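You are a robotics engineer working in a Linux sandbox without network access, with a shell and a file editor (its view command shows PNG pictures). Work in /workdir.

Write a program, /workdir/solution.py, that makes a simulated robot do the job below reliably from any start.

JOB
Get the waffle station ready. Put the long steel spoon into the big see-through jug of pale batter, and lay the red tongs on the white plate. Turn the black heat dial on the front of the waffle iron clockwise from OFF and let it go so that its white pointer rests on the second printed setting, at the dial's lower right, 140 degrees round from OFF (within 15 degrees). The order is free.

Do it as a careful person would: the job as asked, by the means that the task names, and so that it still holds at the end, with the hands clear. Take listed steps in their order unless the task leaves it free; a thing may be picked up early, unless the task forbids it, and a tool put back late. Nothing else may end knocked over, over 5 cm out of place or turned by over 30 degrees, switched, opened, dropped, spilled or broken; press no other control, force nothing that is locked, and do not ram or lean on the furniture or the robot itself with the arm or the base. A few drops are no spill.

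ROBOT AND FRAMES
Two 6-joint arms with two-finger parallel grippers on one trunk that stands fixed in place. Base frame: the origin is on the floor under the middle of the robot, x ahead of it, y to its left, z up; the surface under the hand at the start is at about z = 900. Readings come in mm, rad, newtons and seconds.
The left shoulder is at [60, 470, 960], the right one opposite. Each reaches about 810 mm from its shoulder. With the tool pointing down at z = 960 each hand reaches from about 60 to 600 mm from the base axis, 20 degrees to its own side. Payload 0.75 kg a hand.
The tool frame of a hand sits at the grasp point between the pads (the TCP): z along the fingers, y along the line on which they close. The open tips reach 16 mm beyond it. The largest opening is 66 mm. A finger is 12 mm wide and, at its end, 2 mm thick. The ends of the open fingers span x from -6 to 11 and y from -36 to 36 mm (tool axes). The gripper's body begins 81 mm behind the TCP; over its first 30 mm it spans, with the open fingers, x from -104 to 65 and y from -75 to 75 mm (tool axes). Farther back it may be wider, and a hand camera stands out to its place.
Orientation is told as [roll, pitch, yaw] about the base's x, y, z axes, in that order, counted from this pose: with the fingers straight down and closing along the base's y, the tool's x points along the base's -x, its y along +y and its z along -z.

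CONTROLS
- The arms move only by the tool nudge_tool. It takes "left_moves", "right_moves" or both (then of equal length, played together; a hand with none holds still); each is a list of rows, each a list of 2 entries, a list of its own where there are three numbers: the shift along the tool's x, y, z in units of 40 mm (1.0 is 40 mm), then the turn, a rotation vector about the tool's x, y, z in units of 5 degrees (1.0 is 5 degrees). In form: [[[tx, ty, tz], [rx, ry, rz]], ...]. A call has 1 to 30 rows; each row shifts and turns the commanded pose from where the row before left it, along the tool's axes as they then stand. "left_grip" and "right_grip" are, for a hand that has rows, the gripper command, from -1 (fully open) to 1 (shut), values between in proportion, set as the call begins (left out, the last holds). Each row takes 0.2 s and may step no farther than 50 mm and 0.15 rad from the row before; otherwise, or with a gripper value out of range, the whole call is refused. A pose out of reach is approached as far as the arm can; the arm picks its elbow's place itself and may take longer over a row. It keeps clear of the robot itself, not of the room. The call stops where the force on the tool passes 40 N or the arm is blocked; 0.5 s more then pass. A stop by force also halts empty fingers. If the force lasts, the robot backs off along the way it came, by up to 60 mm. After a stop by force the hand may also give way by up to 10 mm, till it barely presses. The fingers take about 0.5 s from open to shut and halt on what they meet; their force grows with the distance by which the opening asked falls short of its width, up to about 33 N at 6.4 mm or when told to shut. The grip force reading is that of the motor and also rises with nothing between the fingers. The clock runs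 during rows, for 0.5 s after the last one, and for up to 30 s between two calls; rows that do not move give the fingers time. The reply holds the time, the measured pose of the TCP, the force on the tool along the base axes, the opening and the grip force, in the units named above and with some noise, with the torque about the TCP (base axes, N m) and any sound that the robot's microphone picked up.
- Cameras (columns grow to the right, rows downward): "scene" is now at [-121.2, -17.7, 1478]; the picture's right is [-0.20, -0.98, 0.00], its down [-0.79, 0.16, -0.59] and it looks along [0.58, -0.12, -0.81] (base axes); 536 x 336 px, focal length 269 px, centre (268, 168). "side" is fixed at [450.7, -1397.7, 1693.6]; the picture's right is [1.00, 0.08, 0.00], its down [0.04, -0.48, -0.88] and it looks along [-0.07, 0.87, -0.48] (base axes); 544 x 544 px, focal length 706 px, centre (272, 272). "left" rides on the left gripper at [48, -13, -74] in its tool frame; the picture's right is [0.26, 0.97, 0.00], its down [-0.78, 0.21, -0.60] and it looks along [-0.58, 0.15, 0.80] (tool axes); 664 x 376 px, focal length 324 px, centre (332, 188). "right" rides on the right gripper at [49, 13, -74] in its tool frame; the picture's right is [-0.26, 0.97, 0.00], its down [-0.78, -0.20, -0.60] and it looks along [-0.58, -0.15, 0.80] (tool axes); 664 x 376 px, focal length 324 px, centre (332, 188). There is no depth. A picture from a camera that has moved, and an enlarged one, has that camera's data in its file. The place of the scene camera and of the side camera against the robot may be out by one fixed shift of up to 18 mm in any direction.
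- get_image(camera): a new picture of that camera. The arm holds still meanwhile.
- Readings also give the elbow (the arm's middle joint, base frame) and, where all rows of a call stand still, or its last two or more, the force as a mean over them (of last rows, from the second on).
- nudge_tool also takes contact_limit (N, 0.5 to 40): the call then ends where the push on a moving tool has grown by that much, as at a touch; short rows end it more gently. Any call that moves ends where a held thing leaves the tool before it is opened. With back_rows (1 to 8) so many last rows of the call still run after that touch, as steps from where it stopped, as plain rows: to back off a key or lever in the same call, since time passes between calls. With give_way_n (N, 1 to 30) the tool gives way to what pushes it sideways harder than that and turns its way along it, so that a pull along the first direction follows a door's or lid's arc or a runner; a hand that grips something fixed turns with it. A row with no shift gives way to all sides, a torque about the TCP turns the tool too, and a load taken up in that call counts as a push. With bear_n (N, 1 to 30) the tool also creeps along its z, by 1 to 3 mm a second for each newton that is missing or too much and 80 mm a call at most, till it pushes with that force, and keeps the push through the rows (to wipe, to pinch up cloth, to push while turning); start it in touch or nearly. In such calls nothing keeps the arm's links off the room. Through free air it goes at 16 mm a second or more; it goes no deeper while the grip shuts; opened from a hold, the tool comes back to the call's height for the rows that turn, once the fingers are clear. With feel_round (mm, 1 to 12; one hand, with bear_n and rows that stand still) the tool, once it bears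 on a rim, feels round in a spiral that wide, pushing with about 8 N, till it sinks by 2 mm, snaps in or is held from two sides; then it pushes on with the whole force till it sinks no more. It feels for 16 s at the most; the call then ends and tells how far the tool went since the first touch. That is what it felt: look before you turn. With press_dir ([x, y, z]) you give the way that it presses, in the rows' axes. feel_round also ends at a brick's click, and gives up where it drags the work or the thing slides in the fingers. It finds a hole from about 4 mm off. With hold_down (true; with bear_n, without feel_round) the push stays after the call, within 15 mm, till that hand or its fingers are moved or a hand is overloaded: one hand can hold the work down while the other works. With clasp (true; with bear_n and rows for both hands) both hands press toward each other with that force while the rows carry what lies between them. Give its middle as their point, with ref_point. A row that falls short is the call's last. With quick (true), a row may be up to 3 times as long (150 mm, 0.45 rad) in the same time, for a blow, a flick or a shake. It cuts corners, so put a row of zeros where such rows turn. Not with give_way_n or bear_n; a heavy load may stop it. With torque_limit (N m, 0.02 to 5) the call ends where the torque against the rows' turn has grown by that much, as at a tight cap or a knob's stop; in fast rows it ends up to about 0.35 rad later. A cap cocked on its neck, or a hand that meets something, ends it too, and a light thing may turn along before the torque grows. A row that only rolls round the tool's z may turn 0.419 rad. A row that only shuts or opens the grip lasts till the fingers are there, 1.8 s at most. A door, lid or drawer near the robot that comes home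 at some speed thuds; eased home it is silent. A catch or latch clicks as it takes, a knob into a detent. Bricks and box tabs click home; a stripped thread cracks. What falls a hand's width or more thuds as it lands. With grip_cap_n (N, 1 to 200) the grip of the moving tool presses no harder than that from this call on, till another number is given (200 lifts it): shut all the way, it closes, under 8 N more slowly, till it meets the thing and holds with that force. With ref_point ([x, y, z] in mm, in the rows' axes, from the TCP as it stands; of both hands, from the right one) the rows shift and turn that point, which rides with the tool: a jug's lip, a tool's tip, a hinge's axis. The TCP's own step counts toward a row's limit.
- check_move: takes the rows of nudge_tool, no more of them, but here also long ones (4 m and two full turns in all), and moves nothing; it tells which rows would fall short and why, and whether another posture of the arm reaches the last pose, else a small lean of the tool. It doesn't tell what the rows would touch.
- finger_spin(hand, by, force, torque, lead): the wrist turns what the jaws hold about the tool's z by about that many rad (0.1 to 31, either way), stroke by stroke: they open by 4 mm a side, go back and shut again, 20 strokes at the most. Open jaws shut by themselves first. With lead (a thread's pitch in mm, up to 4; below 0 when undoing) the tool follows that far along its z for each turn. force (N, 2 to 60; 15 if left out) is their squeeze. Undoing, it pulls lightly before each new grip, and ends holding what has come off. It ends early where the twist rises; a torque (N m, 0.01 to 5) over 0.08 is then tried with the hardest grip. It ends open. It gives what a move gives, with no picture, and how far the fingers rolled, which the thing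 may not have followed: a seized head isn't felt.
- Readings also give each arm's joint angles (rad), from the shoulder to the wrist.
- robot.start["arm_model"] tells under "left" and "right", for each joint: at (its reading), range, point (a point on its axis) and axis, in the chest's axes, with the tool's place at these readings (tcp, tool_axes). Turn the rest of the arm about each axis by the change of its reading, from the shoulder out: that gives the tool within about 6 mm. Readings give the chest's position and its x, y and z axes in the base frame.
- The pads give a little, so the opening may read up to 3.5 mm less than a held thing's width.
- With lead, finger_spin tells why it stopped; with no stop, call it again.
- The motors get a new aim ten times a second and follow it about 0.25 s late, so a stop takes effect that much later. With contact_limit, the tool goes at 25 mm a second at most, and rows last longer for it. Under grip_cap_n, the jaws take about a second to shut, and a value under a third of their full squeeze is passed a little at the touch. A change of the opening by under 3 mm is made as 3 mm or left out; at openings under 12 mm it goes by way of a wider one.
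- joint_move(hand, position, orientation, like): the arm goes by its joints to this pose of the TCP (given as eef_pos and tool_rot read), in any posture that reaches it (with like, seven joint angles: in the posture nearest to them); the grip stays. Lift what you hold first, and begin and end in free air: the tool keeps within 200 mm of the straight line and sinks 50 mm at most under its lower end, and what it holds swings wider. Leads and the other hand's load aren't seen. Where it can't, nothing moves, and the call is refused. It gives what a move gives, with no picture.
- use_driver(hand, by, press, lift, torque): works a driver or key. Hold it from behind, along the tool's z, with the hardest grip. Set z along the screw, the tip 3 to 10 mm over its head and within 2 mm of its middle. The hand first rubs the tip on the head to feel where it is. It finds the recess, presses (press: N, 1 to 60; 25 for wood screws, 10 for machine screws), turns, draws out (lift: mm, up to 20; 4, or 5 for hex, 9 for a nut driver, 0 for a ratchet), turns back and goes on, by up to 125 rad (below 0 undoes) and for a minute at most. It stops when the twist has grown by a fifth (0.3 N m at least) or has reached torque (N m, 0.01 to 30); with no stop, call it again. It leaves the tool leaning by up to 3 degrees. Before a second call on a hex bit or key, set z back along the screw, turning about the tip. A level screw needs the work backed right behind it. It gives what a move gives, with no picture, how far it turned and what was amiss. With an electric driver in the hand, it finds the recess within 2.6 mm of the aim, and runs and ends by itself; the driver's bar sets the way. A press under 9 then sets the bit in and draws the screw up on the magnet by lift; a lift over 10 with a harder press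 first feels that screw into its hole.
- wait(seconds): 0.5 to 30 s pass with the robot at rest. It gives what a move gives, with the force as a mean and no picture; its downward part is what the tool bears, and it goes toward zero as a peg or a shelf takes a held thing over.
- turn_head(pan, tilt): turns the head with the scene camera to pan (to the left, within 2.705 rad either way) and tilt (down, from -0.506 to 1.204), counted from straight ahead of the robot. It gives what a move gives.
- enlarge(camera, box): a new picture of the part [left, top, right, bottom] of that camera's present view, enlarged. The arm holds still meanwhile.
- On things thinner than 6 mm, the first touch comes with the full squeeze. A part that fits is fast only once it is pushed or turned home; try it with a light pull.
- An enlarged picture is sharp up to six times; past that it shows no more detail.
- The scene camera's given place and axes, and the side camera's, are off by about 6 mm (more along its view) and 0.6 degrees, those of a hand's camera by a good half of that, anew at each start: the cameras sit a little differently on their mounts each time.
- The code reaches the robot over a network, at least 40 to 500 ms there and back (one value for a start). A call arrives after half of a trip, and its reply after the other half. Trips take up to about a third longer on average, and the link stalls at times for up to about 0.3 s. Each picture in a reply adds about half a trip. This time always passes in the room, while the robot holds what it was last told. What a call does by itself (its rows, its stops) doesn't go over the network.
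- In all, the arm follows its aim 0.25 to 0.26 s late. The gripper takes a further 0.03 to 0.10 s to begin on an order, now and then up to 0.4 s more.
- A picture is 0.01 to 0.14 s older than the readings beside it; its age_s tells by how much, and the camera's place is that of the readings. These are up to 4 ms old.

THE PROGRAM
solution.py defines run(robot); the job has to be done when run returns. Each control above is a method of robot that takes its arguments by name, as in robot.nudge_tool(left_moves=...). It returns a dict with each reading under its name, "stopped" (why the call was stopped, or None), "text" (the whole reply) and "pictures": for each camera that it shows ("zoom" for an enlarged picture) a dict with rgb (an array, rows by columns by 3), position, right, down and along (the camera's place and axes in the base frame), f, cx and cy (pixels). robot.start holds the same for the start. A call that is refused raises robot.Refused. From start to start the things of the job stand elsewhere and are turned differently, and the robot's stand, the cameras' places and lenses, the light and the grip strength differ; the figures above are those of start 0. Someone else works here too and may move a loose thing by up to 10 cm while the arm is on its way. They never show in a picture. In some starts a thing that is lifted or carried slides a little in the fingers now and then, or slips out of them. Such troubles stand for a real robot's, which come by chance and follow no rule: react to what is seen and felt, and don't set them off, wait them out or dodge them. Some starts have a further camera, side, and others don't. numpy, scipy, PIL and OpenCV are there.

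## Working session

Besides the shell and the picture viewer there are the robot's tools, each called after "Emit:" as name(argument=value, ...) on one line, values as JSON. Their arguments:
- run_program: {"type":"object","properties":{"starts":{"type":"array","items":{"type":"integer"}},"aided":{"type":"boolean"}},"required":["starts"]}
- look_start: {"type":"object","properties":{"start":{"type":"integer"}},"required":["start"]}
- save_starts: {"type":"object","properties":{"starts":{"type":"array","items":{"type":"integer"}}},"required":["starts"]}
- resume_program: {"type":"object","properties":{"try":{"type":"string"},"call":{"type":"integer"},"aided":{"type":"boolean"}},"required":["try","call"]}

Start 0 reads:
time: 0.0
left_eef_pos: [300.2, 469.7, 1157.5]
left_tool_rot: [-0.002, 0.009, -0.004]
left_wrist_force: [-0.6, -0.2, -0.3]
left_ft_torque: [-0.02, -0.01, -0.03]
left_finger_gap: 66.0
left_gripper_force: 0.0
left_joint angles: [0.0, -0.335, 0.0, 1.587, 0.002, 1.901, -0.003]
left_elbow: [18.0, 469.9, 1262.9]
right_eef_pos: [300.3, -469.6, 1158.3]
right_tool_rot: [0.002, 0.007, -0.003]
right_wrist_force: [0.6, -0.2, -0.4]
right_ft_torque: [-0.01, -0.03, 0.01]
right_finger_gap: 66.0
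right_gripper_force: 0.0
right_joint angles: [0.0, -0.337, 0.0, 1.585, 0.002, 1.901, 0.002]
right_elbow: [17.0, -470.3, 1263.1]
chest position: [-0.1, -0.0, 960.2]
chest axes: [[1.0, 0.0, 0.0], [0.0, 1.0, 0.0], [0.0, 0.0, 1.0]]
head pan, tilt: [-0.202, 0.937]
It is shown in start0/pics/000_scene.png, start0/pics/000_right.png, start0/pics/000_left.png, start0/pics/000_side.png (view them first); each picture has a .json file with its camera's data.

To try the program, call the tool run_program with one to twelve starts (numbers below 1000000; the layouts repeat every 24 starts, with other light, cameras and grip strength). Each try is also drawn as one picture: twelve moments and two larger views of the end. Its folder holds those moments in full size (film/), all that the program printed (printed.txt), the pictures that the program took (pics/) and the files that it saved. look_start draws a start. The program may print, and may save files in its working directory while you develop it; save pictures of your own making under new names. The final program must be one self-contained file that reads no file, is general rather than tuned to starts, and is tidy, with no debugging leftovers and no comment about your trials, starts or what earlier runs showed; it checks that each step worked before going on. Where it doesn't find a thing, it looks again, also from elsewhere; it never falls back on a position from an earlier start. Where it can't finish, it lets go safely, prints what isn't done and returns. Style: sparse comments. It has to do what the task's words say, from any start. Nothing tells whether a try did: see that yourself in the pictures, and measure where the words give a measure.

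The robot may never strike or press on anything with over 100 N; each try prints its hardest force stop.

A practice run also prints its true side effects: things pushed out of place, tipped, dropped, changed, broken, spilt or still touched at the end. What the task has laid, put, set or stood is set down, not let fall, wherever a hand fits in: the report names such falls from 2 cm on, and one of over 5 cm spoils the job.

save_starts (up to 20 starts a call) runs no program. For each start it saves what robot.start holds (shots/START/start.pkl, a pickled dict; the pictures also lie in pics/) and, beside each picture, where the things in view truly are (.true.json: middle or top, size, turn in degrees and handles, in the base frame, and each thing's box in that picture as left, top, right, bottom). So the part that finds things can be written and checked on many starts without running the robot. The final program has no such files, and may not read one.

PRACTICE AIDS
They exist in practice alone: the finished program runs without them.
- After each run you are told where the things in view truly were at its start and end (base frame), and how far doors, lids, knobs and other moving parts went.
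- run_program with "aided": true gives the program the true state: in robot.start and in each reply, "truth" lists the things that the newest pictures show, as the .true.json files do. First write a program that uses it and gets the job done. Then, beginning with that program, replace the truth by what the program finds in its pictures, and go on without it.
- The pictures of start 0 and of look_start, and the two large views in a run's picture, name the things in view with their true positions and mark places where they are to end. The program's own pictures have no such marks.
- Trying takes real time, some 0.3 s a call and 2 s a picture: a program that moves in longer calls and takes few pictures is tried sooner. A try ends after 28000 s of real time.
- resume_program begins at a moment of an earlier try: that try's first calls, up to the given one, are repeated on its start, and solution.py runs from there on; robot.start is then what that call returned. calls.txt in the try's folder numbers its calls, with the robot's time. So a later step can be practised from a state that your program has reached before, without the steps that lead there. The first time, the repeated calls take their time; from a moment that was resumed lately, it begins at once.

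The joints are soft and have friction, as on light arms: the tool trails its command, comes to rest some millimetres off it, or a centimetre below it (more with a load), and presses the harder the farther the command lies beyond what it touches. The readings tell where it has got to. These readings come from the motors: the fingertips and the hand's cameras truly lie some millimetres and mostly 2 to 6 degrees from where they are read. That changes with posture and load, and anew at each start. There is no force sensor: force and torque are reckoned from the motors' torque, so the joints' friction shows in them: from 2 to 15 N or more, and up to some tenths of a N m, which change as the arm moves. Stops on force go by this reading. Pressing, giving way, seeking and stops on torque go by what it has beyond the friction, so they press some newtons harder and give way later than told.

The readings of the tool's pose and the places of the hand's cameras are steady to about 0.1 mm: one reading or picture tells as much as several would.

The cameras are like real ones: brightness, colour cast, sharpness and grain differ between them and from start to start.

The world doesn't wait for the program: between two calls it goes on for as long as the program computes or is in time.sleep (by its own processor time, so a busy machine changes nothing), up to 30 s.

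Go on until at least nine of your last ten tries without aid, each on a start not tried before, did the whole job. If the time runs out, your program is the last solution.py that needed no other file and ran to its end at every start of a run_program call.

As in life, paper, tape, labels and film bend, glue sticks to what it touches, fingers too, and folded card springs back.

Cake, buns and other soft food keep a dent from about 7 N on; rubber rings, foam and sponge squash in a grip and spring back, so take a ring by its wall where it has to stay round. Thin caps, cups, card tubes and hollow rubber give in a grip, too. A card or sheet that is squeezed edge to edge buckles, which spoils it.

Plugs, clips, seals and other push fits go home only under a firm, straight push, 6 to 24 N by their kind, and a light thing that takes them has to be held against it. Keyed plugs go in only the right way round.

```bash
cd /workdir; ls -laR . | head -50; cat start0/pics/*.json; nproc; python3 -V
```

```text
.:
total 16
drwxr-xr-x  4 agent agent 4096 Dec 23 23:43 .
drwxr-xr-x 22 root  root  4096 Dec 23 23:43 ..
drwxr-xr-x  2 agent agent 4096 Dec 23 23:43 pics
drwxr-xr-x  3 agent agent 4096 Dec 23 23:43 start0

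./pics:
total 8
drwxr-xr-x 2 agent agent 4096 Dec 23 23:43 .
drwxr-xr-x 4 agent agent 4096 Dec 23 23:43 ..

./start0:
total 12
drwxr-xr-x 3 agent agent 4096 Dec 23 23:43 .
drwxr-xr-x 4 agent agent 4096 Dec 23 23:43 ..
drwxr-xr-x 2 agent agent 4096 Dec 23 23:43 pics

./start0/pics:
total 1328
drwxr-xr-x 2 agent agent   4096 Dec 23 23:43 .
drwxr-xr-x 3 agent agent   4096 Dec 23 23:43 ..
-rw-r--r-- 1 agent agent    195 Jan  1  1970 000_left.json
-rw-r--r-- 1 agent agent 281381 Jan  1  1970 000_left.png
-rw-r--r-- 1 agent agent    197 Jan  1  1970 000_right.json
-rw-r--r-- 1 agent agent 327637 Jan  1  1970 000_right.png
-rw-r--r-- 1 agent agent    198 Jan  1  1970 000_scene.json
-rw-r--r-- 1 agent agent 277213 Jan  1  1970 000_scene.png
-rw-r--r-- 1 agent agent    197 Jan  1  1970 000_side.json
-rw-r--r-- 1 agent agent 445949 Jan  1  1970 000_side.png
{"position": [251.6, 457.9, 1232.2], "right": [-0.2535, 0.9673, 0.001], "down": [0.7824, 0.2044, 0.5883], "along": [0.5689, 0.1499, -0.8087], "f": 324.0, "cx": 332.0, "cy": 188.0, "age_s": 0.043}{"position": [252.6, -456.8, 1232.4], "right": [0.2579, 0.9662, -0.0009], "down": [0.7799, -0.2076, 0.5905], "along": [0.5704, -0.153, -0.807], "f": 324.0, "cx": 332.0, "cy": 188.0, "age_s": 0.027}{"position": [-121.2, -17.7, 1478.0], "right": [-0.2018, -0.9794, 0.0], "down": [-0.7891, 0.1626, -0.5923], "along": [0.5801, -0.1195, -0.8057], "f": 269.1, "cx": 268.0, "cy": 168.0, "age_s": 0.056}{"position": [450.7, -1397.7, 1693.6], "right": [0.9965, 0.0838, 0.0], "down": [0.0404, -0.4808, -0.8759], "along": [-0.0734, 0.8728, -0.4825], "f": 705.5, "cx": 272.0, "cy": 272.0, "age_s": 0.026}2
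Python 3.13.15
```

View /workdir/start0/pics/000_scene.png

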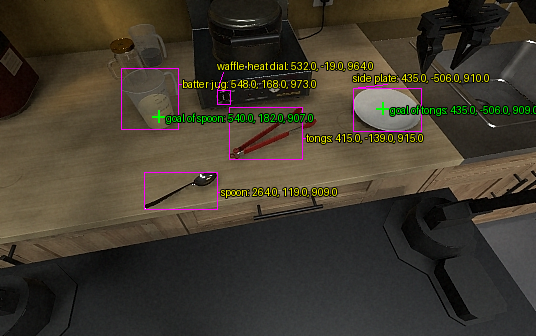

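View /workdir/start0/pics/000_right.png

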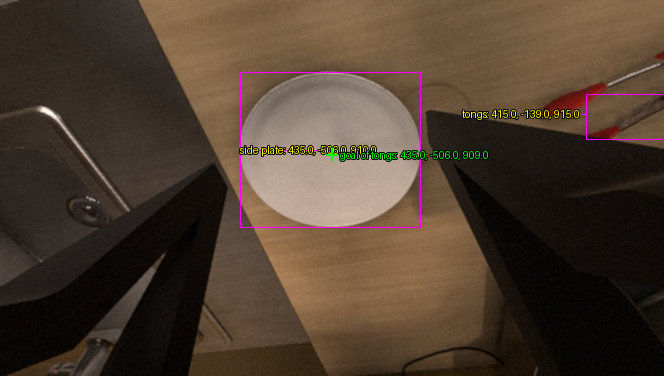

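View /workdir/start0/pics/000_left.png

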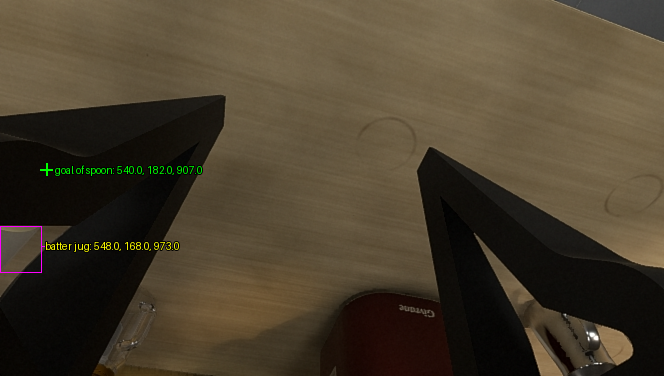

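View /workdir/start0/pics/000_side.png

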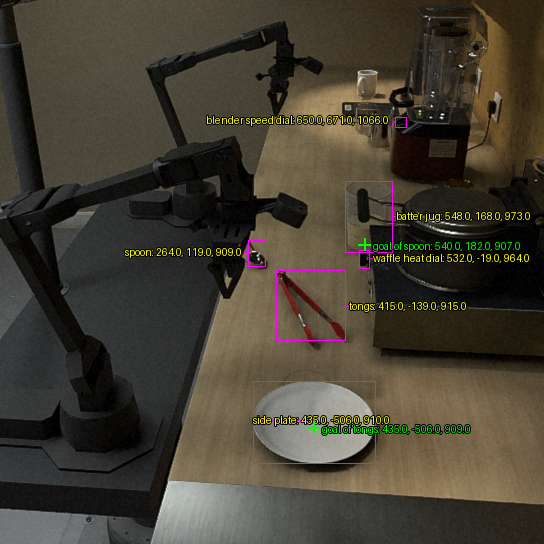

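Emit:
save_starts(starts=[0,1,2,3,4,5,6,7,8,9,10,11,12,13,14,15,16,17,18,19])

```text
shots/0: start.pkl, pics/000_scene.true.json, pics/000_right.true.json, pics/000_left.true.json, pics/000_side.true.json
shots/1: start.pkl, pics/000_scene.true.json, pics/000_right.true.json, pics/000_left.true.json, pics/000_side.true.json
shots/2: start.pkl, pics/000_scene.true.json, pics/000_right.true.json, pics/000_left.true.json, pics/000_side.true.json
shots/3: start.pkl, pics/000_scene.true.json, pics/000_right.true.json, pics/000_left.true.json, pics/000_side.true.json
shots/4: start.pkl, pics/000_scene.true.json, pics/000_right.true.json, pics/000_left.true.json, pics/000_side.true.json
shots/5: start.pkl, pics/000_scene.true.json, pics/000_right.true.json, pics/000_left.true.json, pics/000_side.true.json
shots/6: start.pkl, pics/000_scene.true.json, pics/000_right.true.json, pics/000_left.true.json, pics/000_side.true.json
shots/7: start.pkl, pics/000_scene.true.json, pics/000_right.true.json, pics/000_left.true.json, pics/000_side.true.json
shots/8: start.pkl, pics/000_scene.true.json, pics/000_right.true.json, pics/000_left.true.json, pics/000_side.true.json
shots/9: start.pkl, pics/000_scene.true.json, pics/000_right.true.json, pics/000_left.true.json, pics/000_side.true.json
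shots/10: start.pkl, pics/000_scene.true.json, pics/000_right.true.json, pics/000_left.true.json, pics/000_side.true.json
shots/11: start.pkl, pics/000_scene.true.json, pics/000_right.true.json, pics/000_left.true.json, pics/000_side.true.json
shots/12: start.pkl, pics/000_scene.true.json, pics/000_right.true.json, pics/000_left.true.json, pics/000_side.true.json
shots/13: start.pkl, pics/000_scene.true.json, pics/000_right.true.json, pics/000_left.true.json, pics/000_side.true.json
shots/14: start.pkl, pics/000_scene.true.json, pics/000_right.true.json, pics/000_left.true.json, pics/000_side.true.json
shots/15: start.pkl, pics/000_scene.true.json, pics/000_right.true.json, pics/000_left.true.json, pics/000_side.true.json
shots/16: start.pkl, pics/000_scene.true.json, pics/000_right.true.json, pics/000_left.true.json, pics/000_side.true.json
shots/17: start.pkl, pics/000_scene.true.json, pics/000_right.true.json, pics/000_left.true.json, pics/000_side.true.json
shots/18: start.pkl, pics/000_scene.true.json, pics/000_right.true.json, pics/000_left.true.json, pics/000_side.true.json
shots/19: start.pkl, pics/000_scene.true.json, pics/000_right.true.json, pics/000_left.true.json, pics/000_side.true.json
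```

Emit:
save_starts(starts=[20,21,22,23,24,25,26,27,28,29,30,31,32,33,34,35,36,37,38,39])

```text
shots/20: start.pkl, pics/000_scene.true.json, pics/000_right.true.json, pics/000_left.true.json, pics/000_side.true.json
shots/21: start.pkl, pics/000_scene.true.json, pics/000_right.true.json, pics/000_left.true.json, pics/000_side.true.json
shots/22: start.pkl, pics/000_scene.true.json, pics/000_right.true.json, pics/000_left.true.json, pics/000_side.true.json
shots/23: start.pkl, pics/000_scene.true.json, pics/000_right.true.json, pics/000_left.true.json, pics/000_side.true.json
shots/24: start.pkl, pics/000_scene.true.json, pics/000_right.true.json, pics/000_left.true.json, pics/000_side.true.json
shots/25: start.pkl, pics/000_scene.true.json, pics/000_right.true.json, pics/000_left.true.json, pics/000_side.true.json
shots/26: start.pkl, pics/000_scene.true.json, pics/000_right.true.json, pics/000_left.true.json, pics/000_side.true.json
shots/27: start.pkl, pics/000_scene.true.json, pics/000_right.true.json, pics/000_left.true.json, pics/000_side.true.json
shots/28: start.pkl, pics/000_scene.true.json, pics/000_right.true.json, pics/000_left.true.json, pics/000_side.true.json
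shots/29: start.pkl, pics/000_scene.true.json, pics/000_right.true.json, pics/000_left.true.json, pics/000_side.true.json
shots/30: start.pkl, pics/000_scene.true.json, pics/000_right.true.json, pics/000_left.true.json, pics/000_side.true.json
shots/31: start.pkl, pics/000_scene.true.json, pics/000_right.true.json, pics/000_left.true.json, pics/000_side.true.json
shots/32: start.pkl, pics/000_scene.true.json, pics/000_right.true.json, pics/000_left.true.json, pics/000_side.true.json
shots/33: start.pkl, pics/000_scene.true.json, pics/000_right.true.json, pics/000_left.true.json, pics/000_side.true.json
shots/34: start.pkl, pics/000_scene.true.json, pics/000_right.true.json, pics/000_left.true.json, pics/000_side.true.json
shots/35: start.pkl, pics/000_scene.true.json, pics/000_right.true.json, pics/000_left.true.json, pics/000_side.true.json
shots/36: start.pkl, pics/000_scene.true.json, pics/000_right.true.json, pics/000_left.true.json, pics/000_side.true.json
shots/37: start.pkl, pics/000_scene.true.json, pics/000_right.true.json, pics/000_left.true.json, pics/000_side.true.json
shots/38: start.pkl, pics/000_scene.true.json, pics/000_right.true.json, pics/000_left.true.json, pics/000_side.true.json
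shots/39: start.pkl, pics/000_scene.true.json, pics/000_right.true.json, pics/000_left.true.json, pics/000_side.true.json
```

```bash
cd /workdir; ls shots/0 shots/0/pics; for c in scene side left right; do cat shots/0/pics/000_$c.true.json; echo; done; python3 -c "
import pickle
d=pickle.load(open('shots/0/start.pkl','rb'))
for k,v in d.items():
    if k=='pictures':
        for c,p in v.items(): print(c,{a:(b if a!='rgb' else b.shape) for a,b in p.items()})
    else: print(k,repr(v))
"; pip list 2>/dev/null; free -g
```

```text
shots/0:
pics
start.pkl

shots/0/pics:
000_left.json
000_left.png
000_left.true.json
000_right.json
000_right.png
000_right.true.json
000_scene.json
000_scene.png
000_scene.true.json
000_side.json
000_side.png
000_side.true.json
{"time_s": 0.0, "things": [{"name": "spoon", "centre": [264.0, 119.0, 909.0], "size": [189.0, 39.0, 18.0], "yaw": -73.0, "tilt": 0, "foot_top_z": [900.0, 918.0], "handles": [[256.0, 144.0, 908.0]], "box": [144, 172, 217, 209]}, {"name": "batter jug", "centre": [548.0, 168.0, 973.0], "size": [140.0, 108.0, 145.0], "yaw": -60.0, "tilt": 0, "foot_top_z": [900.0, 1045.0], "handles": [[580.0, 112.0, 997.0]], "box": [121, 68, 178, 129]}, {"name": "tongs", "centre": [415.0, -139.0, 915.0], "size": [269.0, 45.0, 30.0], "yaw": -65.0, "tilt": 0, "foot_top_z": [900.0, 930.0], "handles": [[389.0, -117.0, 915.0]], "box": [229, 107, 302, 159]}, {"name": "side plate", "centre": [435.0, -506.0, 910.0], "size": [200.0, 197.0, 20.0], "yaw": -44.0, "tilt": 0, "foot_top_z": [900.0, 920.0], "box": [353, 88, 421, 131]}, {"name": "waffle heat dial", "centre": [532.0, -19.0, 964.0], "handles": [[526.0, -19.0, 964.0]], "moves": "turns", "axis": [1.0, 0.0, 0.0], "pivot": [539.0, -19.0, 964.0], "now": 0.0, "shut_open": [0.0, 210.0], "box": [217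, 90, 230, 104]}, {"name": "blender speed dial", "centre": [650.0, 671.0, 1066.0], "handles": [[647.0, 671.0, 1070.0]], "moves": "turns", "axis": [0.56, 0.0, -0.83], "pivot": [654.0, 671.0, 1059.0], "now": 0.0, "shut_open": [0.0, 120.0]}]}
{"time_s": 0.0, "things": [{"name": "spoon", "centre": [264.0, 119.0, 909.0], "size": [189.0, 39.0, 18.0], "yaw": -73.0, "tilt": 0, "foot_top_z": [900.0, 918.0], "handles": [[256.0, 144.0, 908.0]], "box": [248, 240, 265, 266]}, {"name": "batter jug", "centre": [548.0, 168.0, 973.0], "size": [140.0, 108.0, 145.0], "yaw": -60.0, "tilt": 0, "foot_top_z": [900.0, 1045.0], "handles": [[580.0, 112.0, 997.0]], "box": [345, 181, 392, 252]}, {"name": "tongs", "centre": [415.0, -139.0, 915.0], "size": [269.0, 45.0, 30.0], "yaw": -65.0, "tilt": 0, "foot_top_z": [900.0, 930.0], "handles": [[389.0, -117.0, 915.0]], "box": [276, 270, 345, 340]}, {"name": "side plate", "centre": [435.0, -506.0, 910.0], "size": [200.0, 197.0, 20.0], "yaw": -44.0, "tilt": 0, "foot_top_z": [900.0, 920.0], "box": [253, 381, 375, 463]}, {"name": "waffle heat dial", "centre": [532.0, -19.0, 964.0], "handles": [[526.0, -19.0, 964.0]], "moves": "turns", "axis": [1.0, 0.0, 0.0], "pivot": [539.0, -19.0, 964.0], "now": 0.0, "shut_open": [0.0, 210.0], "box": [359, 250, 369, 268]}, {"name": "blender speed dial", "centre": [650.0, 671.0, 1066.0], "handles": [[647.0, 671.0, 1070.0]], "moves": "turns", "axis": [0.56, 0.0, -0.83], "pivot": [654.0, 671.0, 1059.0], "now": 0.0, "shut_open": [0.0, 120.0], "box": [395, 117, 406, 127]}]}
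{"time_s": 0.0, "things": [{"name": "spoon", "centre": [264.0, 119.0, 909.0], "size": [189.0, 39.0, 18.0], "yaw": -73.0, "tilt": 0, "foot_top_z": [900.0, 918.0], "handles": [[256.0, 144.0, 908.0]]}, {"name": "batter jug", "centre": [548.0, 168.0, 973.0], "size": [140.0, 108.0, 145.0], "yaw": -60.0, "tilt": 0, "foot_top_z": [900.0, 1045.0], "handles": [[580.0, 112.0, 997.0]], "box": [0, 226, 41, 272]}, {"name": "tongs", "centre": [415.0, -139.0, 915.0], "size": [269.0, 45.0, 30.0], "yaw": -65.0, "tilt": 0, "foot_top_z": [900.0, 930.0], "handles": [[389.0, -117.0, 915.0]]}, {"name": "side plate", "centre": [435.0, -506.0, 910.0], "size": [200.0, 197.0, 20.0], "yaw": -44.0, "tilt": 0, "foot_top_z": [900.0, 920.0]}, {"name": "waffle heat dial", "centre": [532.0, -19.0, 964.0], "handles": [[526.0, -19.0, 964.0]], "moves": "turns", "axis": [1.0, 0.0, 0.0], "pivot": [539.0, -19.0, 964.0], "now": 0.0, "shut_open": [0.0, 210.0]}, {"name": "blender speed dial", "centre": [650.0, 671.0, 1066.0], "handles": [[647.0, 671.0, 1070.0]], "moves": "turns", "axis": [0.56, 0.0, -0.83], "pivot": [654.0, 671.0, 1059.0], "now": 0.0, "shut_open": [0.0, 120.0]}]}
{"time_s": 0.0, "things": [{"name": "spoon", "centre": [264.0, 119.0, 909.0], "size": [189.0, 39.0, 18.0], "yaw": -73.0, "tilt": 0, "foot_top_z": [900.0, 918.0], "handles": [[256.0, 144.0, 908.0]]}, {"name": "batter jug", "centre": [548.0, 168.0, 973.0], "size": [140.0, 108.0, 145.0], "yaw": -60.0, "tilt": 0, "foot_top_z": [900.0, 1045.0], "handles": [[580.0, 112.0, 997.0]]}, {"name": "tongs", "centre": [415.0, -139.0, 915.0], "size": [269.0, 45.0, 30.0], "yaw": -65.0, "tilt": 0, "foot_top_z": [900.0, 930.0], "handles": [[389.0, -117.0, 915.0]], "box": [586, 94, 664, 139]}, {"name": "side plate", "centre": [435.0, -506.0, 910.0], "size":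 [200.0, 197.0, 20.0], "yaw": -44.0, "tilt": 0, "foot_top_z": [900.0, 920.0], "box": [240, 72, 420, 227]}, {"name": "waffle heat dial", "centre": [532.0, -19.0, 964.0], "handles": [[526.0, -19.0, 964.0]], "moves": "turns", "axis": [1.0, 0.0, 0.0], "pivot": [539.0, -19.0, 964.0], "now": 0.0, "shut_open": [0.0, 210.0]}, {"name": "blender speed dial", "centre": [650.0, 671.0, 1066.0], "handles": [[647.0, 671.0, 1070.0]], "moves": "turns", "axis": [0.56, 0.0, -0.83], "pivot": [654.0, 671.0, 1059.0], "now": 0.0, "shut_open": [0.0, 120.0]}]}
stopped None
text 'time: 0.0\nleft_eef_pos: [300.2, 469.7, 1157.5]\nleft_tool_rot: [-0.002, 0.009, -0.004]\nleft_wrist_force: [-0.6, -0.2, -0.3]\nleft_ft_torque: [-0.02, -0.01, -0.03]\nleft_finger_gap: 66.0\nleft_gripper_force: 0.0\nleft_joint angles: [0.0, -0.335, 0.0, 1.587, 0.002, 1.901, -0.003]\nleft_elbow: [18.0, 469.9, 1262.9]\nright_eef_pos: [300.3, -469.6, 1158.3]\nright_tool_rot: [0.002, 0.007, -0.003]\nright_wrist_force: [0.6, -0.2, -0.4]\nright_ft_torque: [-0.01, -0.03, 0.01]\nright_finger_gap: 66.0\nright_gripper_force: 0.0\nright_joint angles: [0.0, -0.337, 0.0, 1.585, 0.002, 1.901, 0.002]\nright_elbow: [17.0, -470.3, 1263.1]\nchest position: [-0.1, -0.0, 960.2]\nchest axes: [[1.0, 0.0, 0.0], [0.0, 1.0, 0.0], [0.0, 0.0, 1.0]]\nhead pan, tilt: [-0.202, 0.937]'
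time 0.0
left_eef_pos [300.2, 469.7, 1157.5]
left_tool_rot [-0.002, 0.009, -0.004]
left_wrist_force [-0.6, -0.2, -0.3]
left_ft_torque [-0.02, -0.01, -0.03]
left_finger_gap 66.0
left_gripper_force 0.0
left_joint angles [0.0, -0.335, 0.0, 1.587, 0.002, 1.901, -0.003]
left_elbow [18.0, 469.9, 1262.9]
right_eef_pos [300.3, -469.6, 1158.3]
right_tool_rot [0.002, 0.007, -0.003]
right_wrist_force [0.6, -0.2, -0.4]
right_ft_torque [-0.01, -0.03, 0.01]
right_finger_gap 66.0
right_gripper_force 0.0
right_joint angles [0.0, -0.337, 0.0, 1.585, 0.002, 1.901, 0.002]
right_elbow [17.0, -470.3, 1263.1]
chest position [-0.1, -0.0, 960.2]
chest axes [[1.0, 0.0, 0.0], [0.0, 1.0, 0.0], [0.0, 0.0, 1.0]]
head pan, tilt [-0.202, 0.937]
scene {'position': array([-121.2,  -17.7, 1478. ]), 'right': array([-0.2018, -0.9794,  0.    ]), 'down': array([-0.7891,  0.1626, -0.5923]), 'along': array([ 0.5801, -0.1195, -0.8057]), 'f': 269.1, 'cx': 268.0, 'cy': 168.0, 'age_s': 0.056, 'rgb': (336, 536, 3)}
right {'position': array([ 252.6, -456.8, 1232.4]), 'right': array([ 2.579e-01,  9.662e-01, -9.000e-04]), 'down': array([ 0.7799, -0.2076,  0.5905]), 'along': array([ 0.5704, -0.153 , -0.807 ]), 'f': 324.0, 'cx': 332.0, 'cy': 188.0, 'age_s': 0.027, 'rgb': (376, 664, 3)}
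left {'position': array([ 251.6,  457.9, 1232.2]), 'right': array([-0.2535,  0.9673,  0.001 ]), 'down': array([0.7824, 0.2044, 0.5883]), 'along': array([ 0.5689,  0.1499, -0.8087]), 'f': 324.0, 'cx': 332.0, 'cy': 188.0, 'age_s': 0.043, 'rgb': (376, 664, 3)}
side {'position': array([  450.7, -1397.7,  1693.6]), 'right': array([0.9965, 0.0838, 0.    ]), 'down': array([ 0.0404, -0.4808, -0.8759]), 'along': array([-0.0734,  0.8728, -0.4825]), 'f': 705.5, 'cx': 272.0, 'cy': 272.0, 'age_s': 0.026, 'rgb': (544, 544, 3)}
arm_model {'left': {'at': [0.00035, -0.3351, 0.0, 1.58598, 0.00157, 1.90101, -0.00367], 'range': [[-3.05433, 3.05433], [-1.81514, 1.22173], [0.0, 0.0], [0.03491, 3.10669], [-3.05433, 3.05433], [-1.8326, 2.19911], [-3.05433, 3.05433]], 'point': [[60.0, 470.0, -48.0], [60.0, 470.0, 0.0], [60.0, 470.0, 0.0], [17.6, 470.0, 302.9], [207.5, 470.0, 365.8], [302.4, 469.9, 397.2], [301.3, 469.8, 292.5]], 'axis': [[0.0, 0.0, -1.0], [0.0003, 1.0, 0.0], [0.0, 0.0, 0.0], [0.0003, 1.0, 0.0], [-0.9493, 0.0003, -0.3145], [0.0008, 1.0, -0.0016], [0.0103, 0.0015, 0.9999]], 'slides': [False, False, False, False, False, False, False], 'tcp': [300.4, 469.6, 197.5], 'tool_axes': [[-0.9999, 0.0037, 0.0095], [0.0037, 1.0, -0.0016], [-0.0095, -0.0015, -1.0]]}, 'right': {'at': [-0.00017, -0.33632, 0.0, 1.58406, 0.00157, 1.90136, 0.00244], 'range': [[-3.05433, 3.05433], [-1.81514, 1.22173], [0.0, 0.0], [0.03491, 3.10669], [-3.05433, 3.05433], [-1.8326, 2.19911], [-3.05433, 3.05433]], 'point': [[60.0, -470.0, -48.1], [60.0, -470.0, 0.0], [60.0, -470.0, 0.0], [17.2, -470.0, 302.8], [206.8, -470.0, 366.3], [301.7, -470.1, 398.1], [300.9, -469.9, 293.4]], 'axis': [[0.0, 0.0, 1.0], [0.0002, 1.0, 0.0], [0.0, 0.0, 0.0], [0.0002, 1.0, 0.0], [0.9482, -0.0002, 0.3175], [-0.0003, 1.0, 0.0016], [-0.0074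, 0.0016, -1.0]], 'slides': [False, False, False, False, False, False, False], 'tcp': [300.3, -469.7, 198.4], 'tool_axes': [[-1.0, 0.0029, 0.0066], [0.0029, 1.0, 0.0015], [-0.0066, 0.0016, -1.0]]}}
               total        used        free      shared  buff/cache   available
Mem:               3           0           3           0           0           3
Swap:              0           0           0
```

```bash
cd /workdir; mkdir -p v; cat > mont.py <<'E'
import sys,numpy as np
from PIL import Image,ImageDraw
def mont(files,out,cols=3,scale=1.0,labels=None):
    ims=[(Image.open(f).convert('RGB') if isinstance(f,str) else Image.fromarray(f)) for f in files]
    w=max(i.width for i in ims);h=max(i.height for i in ims)
    w=int(w*scale);h=int(h*scale)
    rows=(len(ims)+cols-1)//cols
    M=Image.new('RGB',(w*cols,h*rows))
    for k,i in enumerate(ims):
        i=i.resize((int(i.width*scale),int(i.height*scale)),Image.LANCZOS)
        ImageDraw.Draw(i).text((3,3),str(labels[k]) if labels else (files[k][-28:] if isinstance(files[k],str) else str(k)),fill=(0,255,255))
        M.paste(i,((k%cols)*w,(k//cols)*h))
    M.save(out)
if __name__=='__main__':
    mont(sys.argv[4:],sys.argv[1],int(sys.argv[2]),float(sys.argv[3]))
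E
python3 mont.py v/a.png 3 1 $(for i in $(seq 0 11); do echo shots/$i/pics/000_scene.png; done); python3 mont.py v/b.png 3 1 $(for i in $(seq 12 23); do echo shots/$i/pics/000_scene.png; done)
```

```text
(no output)
```

View /workdir/v/a.png

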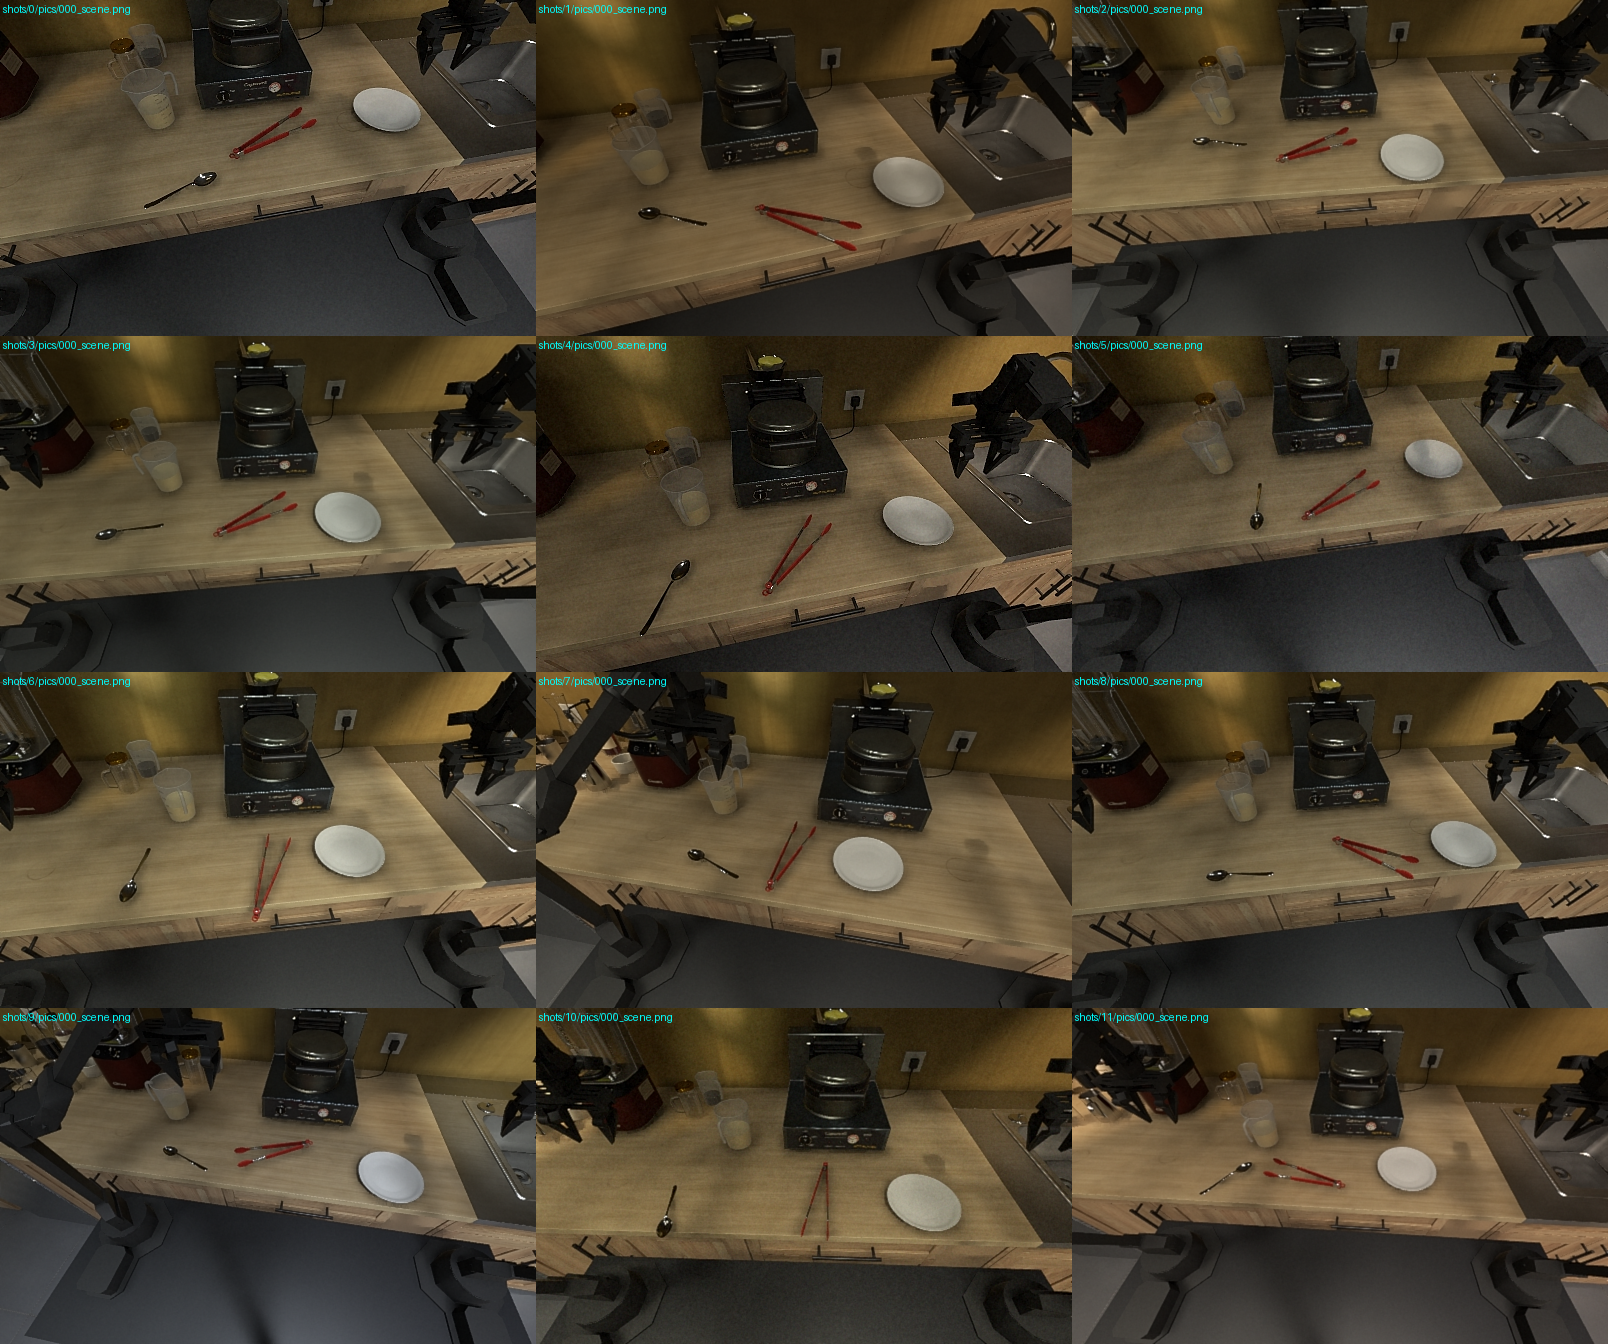

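View /workdir/v/b.png

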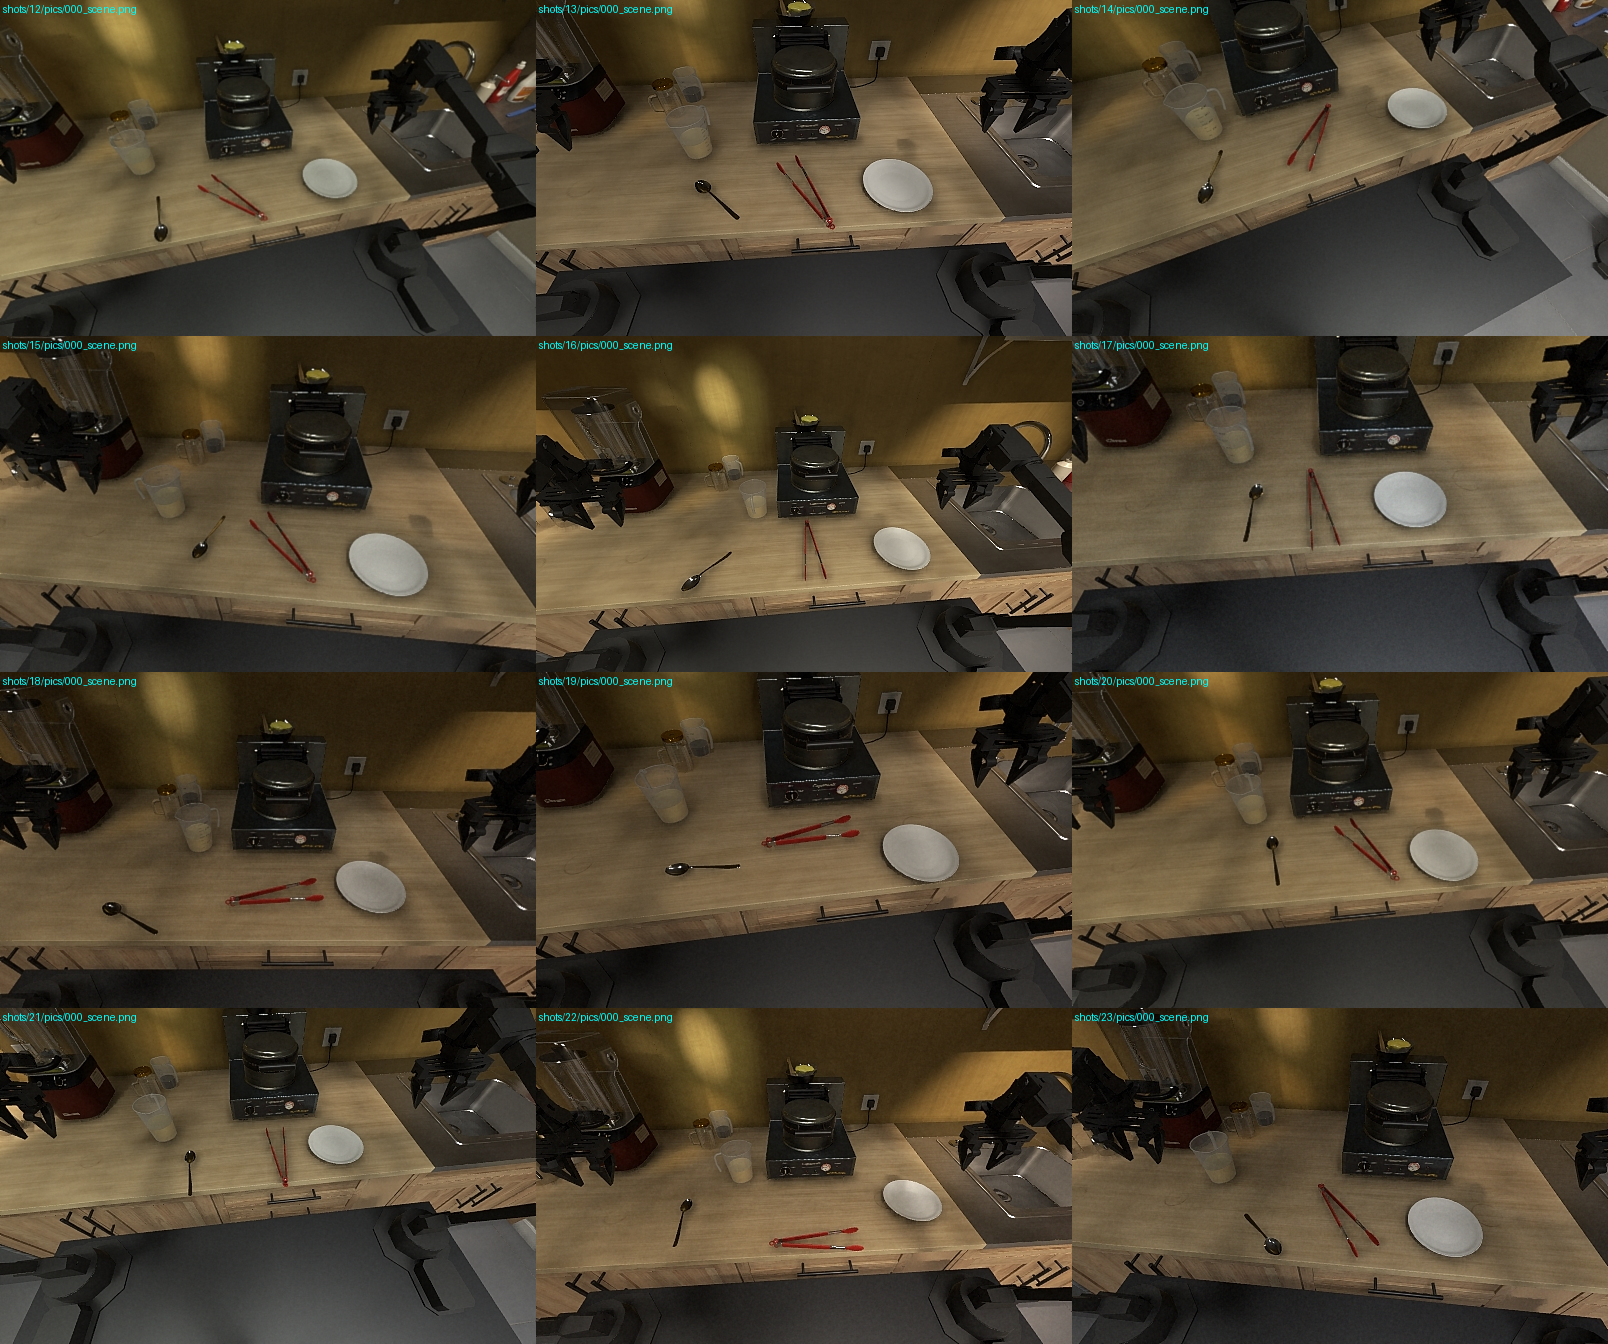

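```bash
cd /workdir; python3 -c "
import json,pickle,numpy as np
for i in range(0,28):
    t={x['name']:x for x in json.load(open(f'shots/{i}/pics/000_scene.true.json'))['things']}
    d=pickle.load(open(f'shots/{i}/start.pkl','rb'))
    f=lambda v:','.join(str(int(a)) for a in v)
    s=str(i)
    for n in ['spoon','batter jug','tongs','side plate']:
        x=t[n]; s+=f' | {f(x[\"centre\"])} [{f(x[\"size\"])}] {int(x[\"yaw\"])}'
    x=t['waffle heat dial']; s+=f' | {f(x[\"pivot\"])} {x[\"axis\"][:2]}'
    s+=f' cam {f(d[\"pictures\"][\"scene\"][\"position\"])} {d[\"pictures\"][\"scene\"][\"f\"]} {d[\"pictures\"][\"left\"][\"f\"]} {d[\"chest position\"][2]}'
    print(s)
"; python3 -c "import cv2,scipy,numpy;print(cv2.__version__,scipy.__version__,numpy.__version__)"; python3 -c "import torch"; python3 -c "import sklearn"; python3 -c "import matplotlib"; python3 -c "import mujoco"; which gcc g++
```

```text
0 | 264,119,909 [189,39,18] -73 | 548,168,973 [140,108,145] -60 | 415,-139,915 [269,45,30] -65 | 435,-506,910 [200,197,20] -44 | 539,-19,964 [1.0, 0.0] cam -121,-17,1478 269.1 324.0 960.2
1 | 390,195,909 [189,39,18] 66 | 592,273,973 [140,108,145] 17 | 300,-151,915 [269,45,30] -123 | 361,-463,910 [200,197,20] -11 | 539,31,964 [1.0, 0.0] cam -109,-22,1495 274.3 324.0 960.2
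2 | 500,376,909 [189,39,18] 83 | 630,392,973 [140,108,145] -162 | 457,38,915 [269,45,30] -69 | 369,-269,910 [200,197,20] 57 | 589,81,964 [1.0, 0.0] cam -116,-7,1482 235.1 324.0 960.0
3 | 346,366,909 [189,39,18] 101 | 550,303,973 [140,108,145] 93 | 380,-11,915 [269,45,30] -63 | 337,-298,910 [200,197,20] 87 | 539,31,964 [1.0, 0.0] cam -111,-8,1488 233.9 324.0 960.1
4 | 292,230,909 [189,39,18] -26 | 533,183,973 [140,108,145] 178 | 355,-84,915 [269,45,30] -43 | 385,-463,910 [200,197,20] 122 | 539,-19,964 [1.0, 0.0] cam -108,-21,1495 271.9 324.0 959.7
5 | 333,164,909 [189,39,18] -179 | 517,303,973 [140,108,145] -163 | 339,-90,915 [269,45,30] -61 | 445,-447,910 [200,197,20] -4 | 539,31,964 [1.0, 0.0] cam -120,-12,1477 227.1 324.0 960.0
6 | 353,300,909 [189,39,18] 173 | 581,199,973 [140,108,145] -157 | 318,-43,912 [269,45,30] -21 | 363,-298,910 [200,197,20] -24 | 539,-19,964 [1.0, 0.0] cam -110,-11,1490 259.9 324.0 959.9
7 | 305,378,909 [189,39,18] 71 | 583,437,973 [140,108,145] -43 | 386,177,915 [269,45,30] -12 | 384,-67,910 [200,197,20] -157 | 539,31,964 [1.0, 0.0] cam -111,17,1490 253.7 324.0 959.9
8 | 326,217,909 [189,39,18] 89 | 593,244,973 [140,108,145] -175 | 363,-196,915 [269,45,30] -124 | 362,-484,910 [200,197,20] -22 | 589,-19,964 [1.0, 0.0] cam -112,-11,1488 235.5 324.0 960.1
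9 | 296,382,909 [189,39,18] 71 | 526,519,973 [140,108,145] 95 | 362,78,915 [269,45,30] 114 | 326,-302,910 [200,197,20] 61 | 539,81,964 [1.0, 0.0] cam -122,12,1476 216.1 324.0 960.0
10 | 288,410,909 [189,39,18] -167 | 578,279,973 [140,108,145] 162 | 335,-34,915 [269,45,30] 172 | 333,-311,910 [200,197,20] -179 | 539,31,964 [1.0, 0.0] cam -112,3,1486 244.8 324.0 960.0
11 | 309,410,909 [189,39,18] -44 | 495,332,973 [140,108,145] 162 | 317,155,915 [269,45,30] 76 | 386,-200,910 [200,197,20] 30 | 539,81,964 [1.0, 0.0] cam -116,4,1482 214.6 324.0 959.9
12 | 313,218,909 [189,39,18] -168 | 575,326,973 [140,108,145] 65 | 324,-4,915 [269,45,30] 42 | 352,-381,910 [200,197,20] 130 | 539,-19,964 [1.0, 0.0] cam -111,-21,1492 211.0 324.0 959.9
13 | 326,206,909 [189,39,18] 46 | 554,292,973 [140,108,145] -28 | 335,-37,915 [269,45,30] 25 | 341,-320,910 [200,197,20] -67 | 539,31,964 [1.0, 0.0] cam -111,-6,1488 249.4 324.0 960.0
14 | 347,174,909 [189,39,18] 160 | 537,153,973 [140,108,145] -79 | 367,-154,915 [269,45,30] 141 | 360,-507,910 [200,197,20] -151 | 539,-19,964 [1.0, 0.0] cam -126,-32,1476 243.3 324.0 960.0
15 | 398,242,909 [189,39,18] 167 | 501,421,973 [140,108,145] 101 | 368,35,915 [269,45,30] 38 | 338,-261,910 [200,197,20] -1 | 539,31,964 [1.0, 0.0] cam -105,9,1497 258.7 324.0 959.9
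16 | 312,287,909 [189,39,18] 141 | 590,151,973 [140,108,145] -179 | 373,-85,915 [269,45,30] -179 | 345,-408,910 [200,197,20] -148 | 539,-19,964 [1.0, 0.0] cam -102,-8,1503 200.5 324.0 960.1
17 | 339,196,909 [189,39,18] -4 | 570,252,973 [140,108,145] -129 | 342,2,915 [269,45,30] -172 | 348,-241,910 [200,197,20] 11 | 539,-69,964 [1.0, 0.0] cam -117,-6,1480 263.4 324.0 959.8
18 | 278,355,909 [189,39,18] 65 | 595,214,973 [140,108,145] -62 | 365,-39,915 [269,45,30] -80 | 388,-325,910 [200,197,20] 149 | 539,31,964 [1.0, 0.0] cam -104,0,1499 247.8 324.0 960.0
19 | 337,185,909 [189,39,18] 89 | 577,313,973 [140,108,145] 50 | 431,-113,915 [269,45,30] -82 | 313,-396,910 [200,197,20] 164 | 539,-69,964 [1.0, 0.0] cam -114,-11,1485 271.0 324.0 960.0
20 | 364,158,909 [189,39,18] 10 | 591,248,973 [140,108,145] 3 | 371,-116,915 [269,45,30] 29 | 327,-358,910 [200,197,20] 6 | 539,31,964 [1.0, 0.0] cam -112,-9,1487 238.5 324.0 960.2
21 | 347,205,909 [189,39,18] 4 | 571,325,973 [140,108,145] 6 | 390,-94,915 [269,45,30] 0 | 409,-321,910 [200,197,20] -83 | 589,-19,964 [1.0, 0.0] cam -118,-9,1479 212.2 324.0 960.1
22 | 361,380,909 [189,39,18] 5 | 576,228,973 [140,108,145] 113 | 269,-66,915 [269,45,30] -90 | 403,-424,910 [200,197,20] -73 | 539,31,964 [1.0, 0.0] cam -105,-6,1498 216.9 324.0 959.9
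23 | 291,256,909 [189,39,18] -132 | 527,473,973 [140,108,145] 28 | 375,25,915 [269,45,30] -144 | 358,-249,910 [200,197,20] -113 | 539,-19,964 [1.0, 0.0] cam -106,9,1497 257.2 324.0 959.8
24 | 264,119,909 [189,39,18] -73 | 548,168,973 [140,108,145] -60 | 415,-139,915 [269,45,30] -65 | 435,-506,910 [200,197,20] -44 | 539,-19,964 [1.0, 0.0] cam -120,-21,1480 224.3 324.0 960.1
25 | 390,195,909 [189,39,18] 66 | 592,273,973 [140,108,145] 17 | 300,-151,915 [269,45,30] -123 | 361,-463,910 [200,197,20] -11 | 539,31,964 [1.0, 0.0] cam -116,-14,1482 207.7 324.0 960.1
26 | 500,376,909 [189,39,18] 83 | 630,392,973 [140,108,145] -162 | 457,38,915 [269,45,30] -69 | 369,-269,910 [200,197,20] 57 | 589,81,964 [1.0, 0.0] cam -113,-3,1485 275.6 324.0 959.9
27 | 346,366,909 [189,39,18] 101 | 550,303,973 [140,108,145] 93 | 380,-11,915 [269,45,30] -63 | 337,-298,910 [200,197,20] 87 | 539,31,964 [1.0, 0.0] cam -102,9,1504 256.1 324.0 960.0
4.12.0 1.16.1 2.3.5Traceback (most recent call last):
  File "<string>", line 1, in <module>
    import torch
ModuleNotFoundError: No module named 'torch'
Traceback (most recent call last):
  File "<string>", line 1, in <module>
    import sklearn
ModuleNotFoundError: No module named 'sklearn'
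Traceback (most recent call last):
  File "<string>", line 1, in <module>
    import matplotlib
ModuleNotFoundError: No module named 'matplotlib'
which: no gcc in (/usr/local/sbin:/usr/local/bin:/usr/sbin:/usr/bin:/sbin:/bin)
which: no g++ in (/usr/local/sbin:/usr/local/bin:/usr/sbin:/usr/bin:/sbin:/bin)
```

```bash
cd /workdir; cat > solution.py <<'E'
import numpy as np
def proj(c,p):
    d=np.array(p,float)-c['position']; z=d@c['along']
    return c['cx']+c['f']*(d@c['right'])/z, c['cy']+c['f']*(d@c['down'])/z
def run(robot):
    s=robot.start
    print(s['truth'])
    T=s['truth']
    if isinstance(T,dict): T=T.get('things',T)
    T={t['name']:t for t in T}
    for cam in ['scene','side']:
        c=s['pictures'][cam]
        for n,r in [('waffle heat dial',40),('waffle heat dial',220),('batter jug',130),('spoon',120),('tongs',160),('side plate',130)]:
            p=T[n]['centre']; u,v=proj(c,p); k=r*c['f']/((np.array(p)-c['position'])@c['along'])
            try:
                o=robot.enlarge(camera=cam,box=[int(u-k),int(v-k),int(u+k),int(v+k)])
                z=o['pictures']['zoom']
                print(cam,n,[int(u-k),int(v-k),int(u+k),int(v+k)],z['rgb'].shape,z['f'],z['cx'],z['cy'],list(o['pictures']),o.get('time'))
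            except robot.Refused as e: print(e)
    print(o['text'])
    o=robot.enlarge(camera='side',box=[170,130,340,310])
    o=robot.nudge_tool(left_moves=[[[0,0,0.5],[0,0,0]]])
    print(o['text'],list(o['pictures']))
    o=robot.check_move(left_moves=[[[-10,0,0.5],[0,0,0]]])
    print(o)
E
```

```text
(no output)
```

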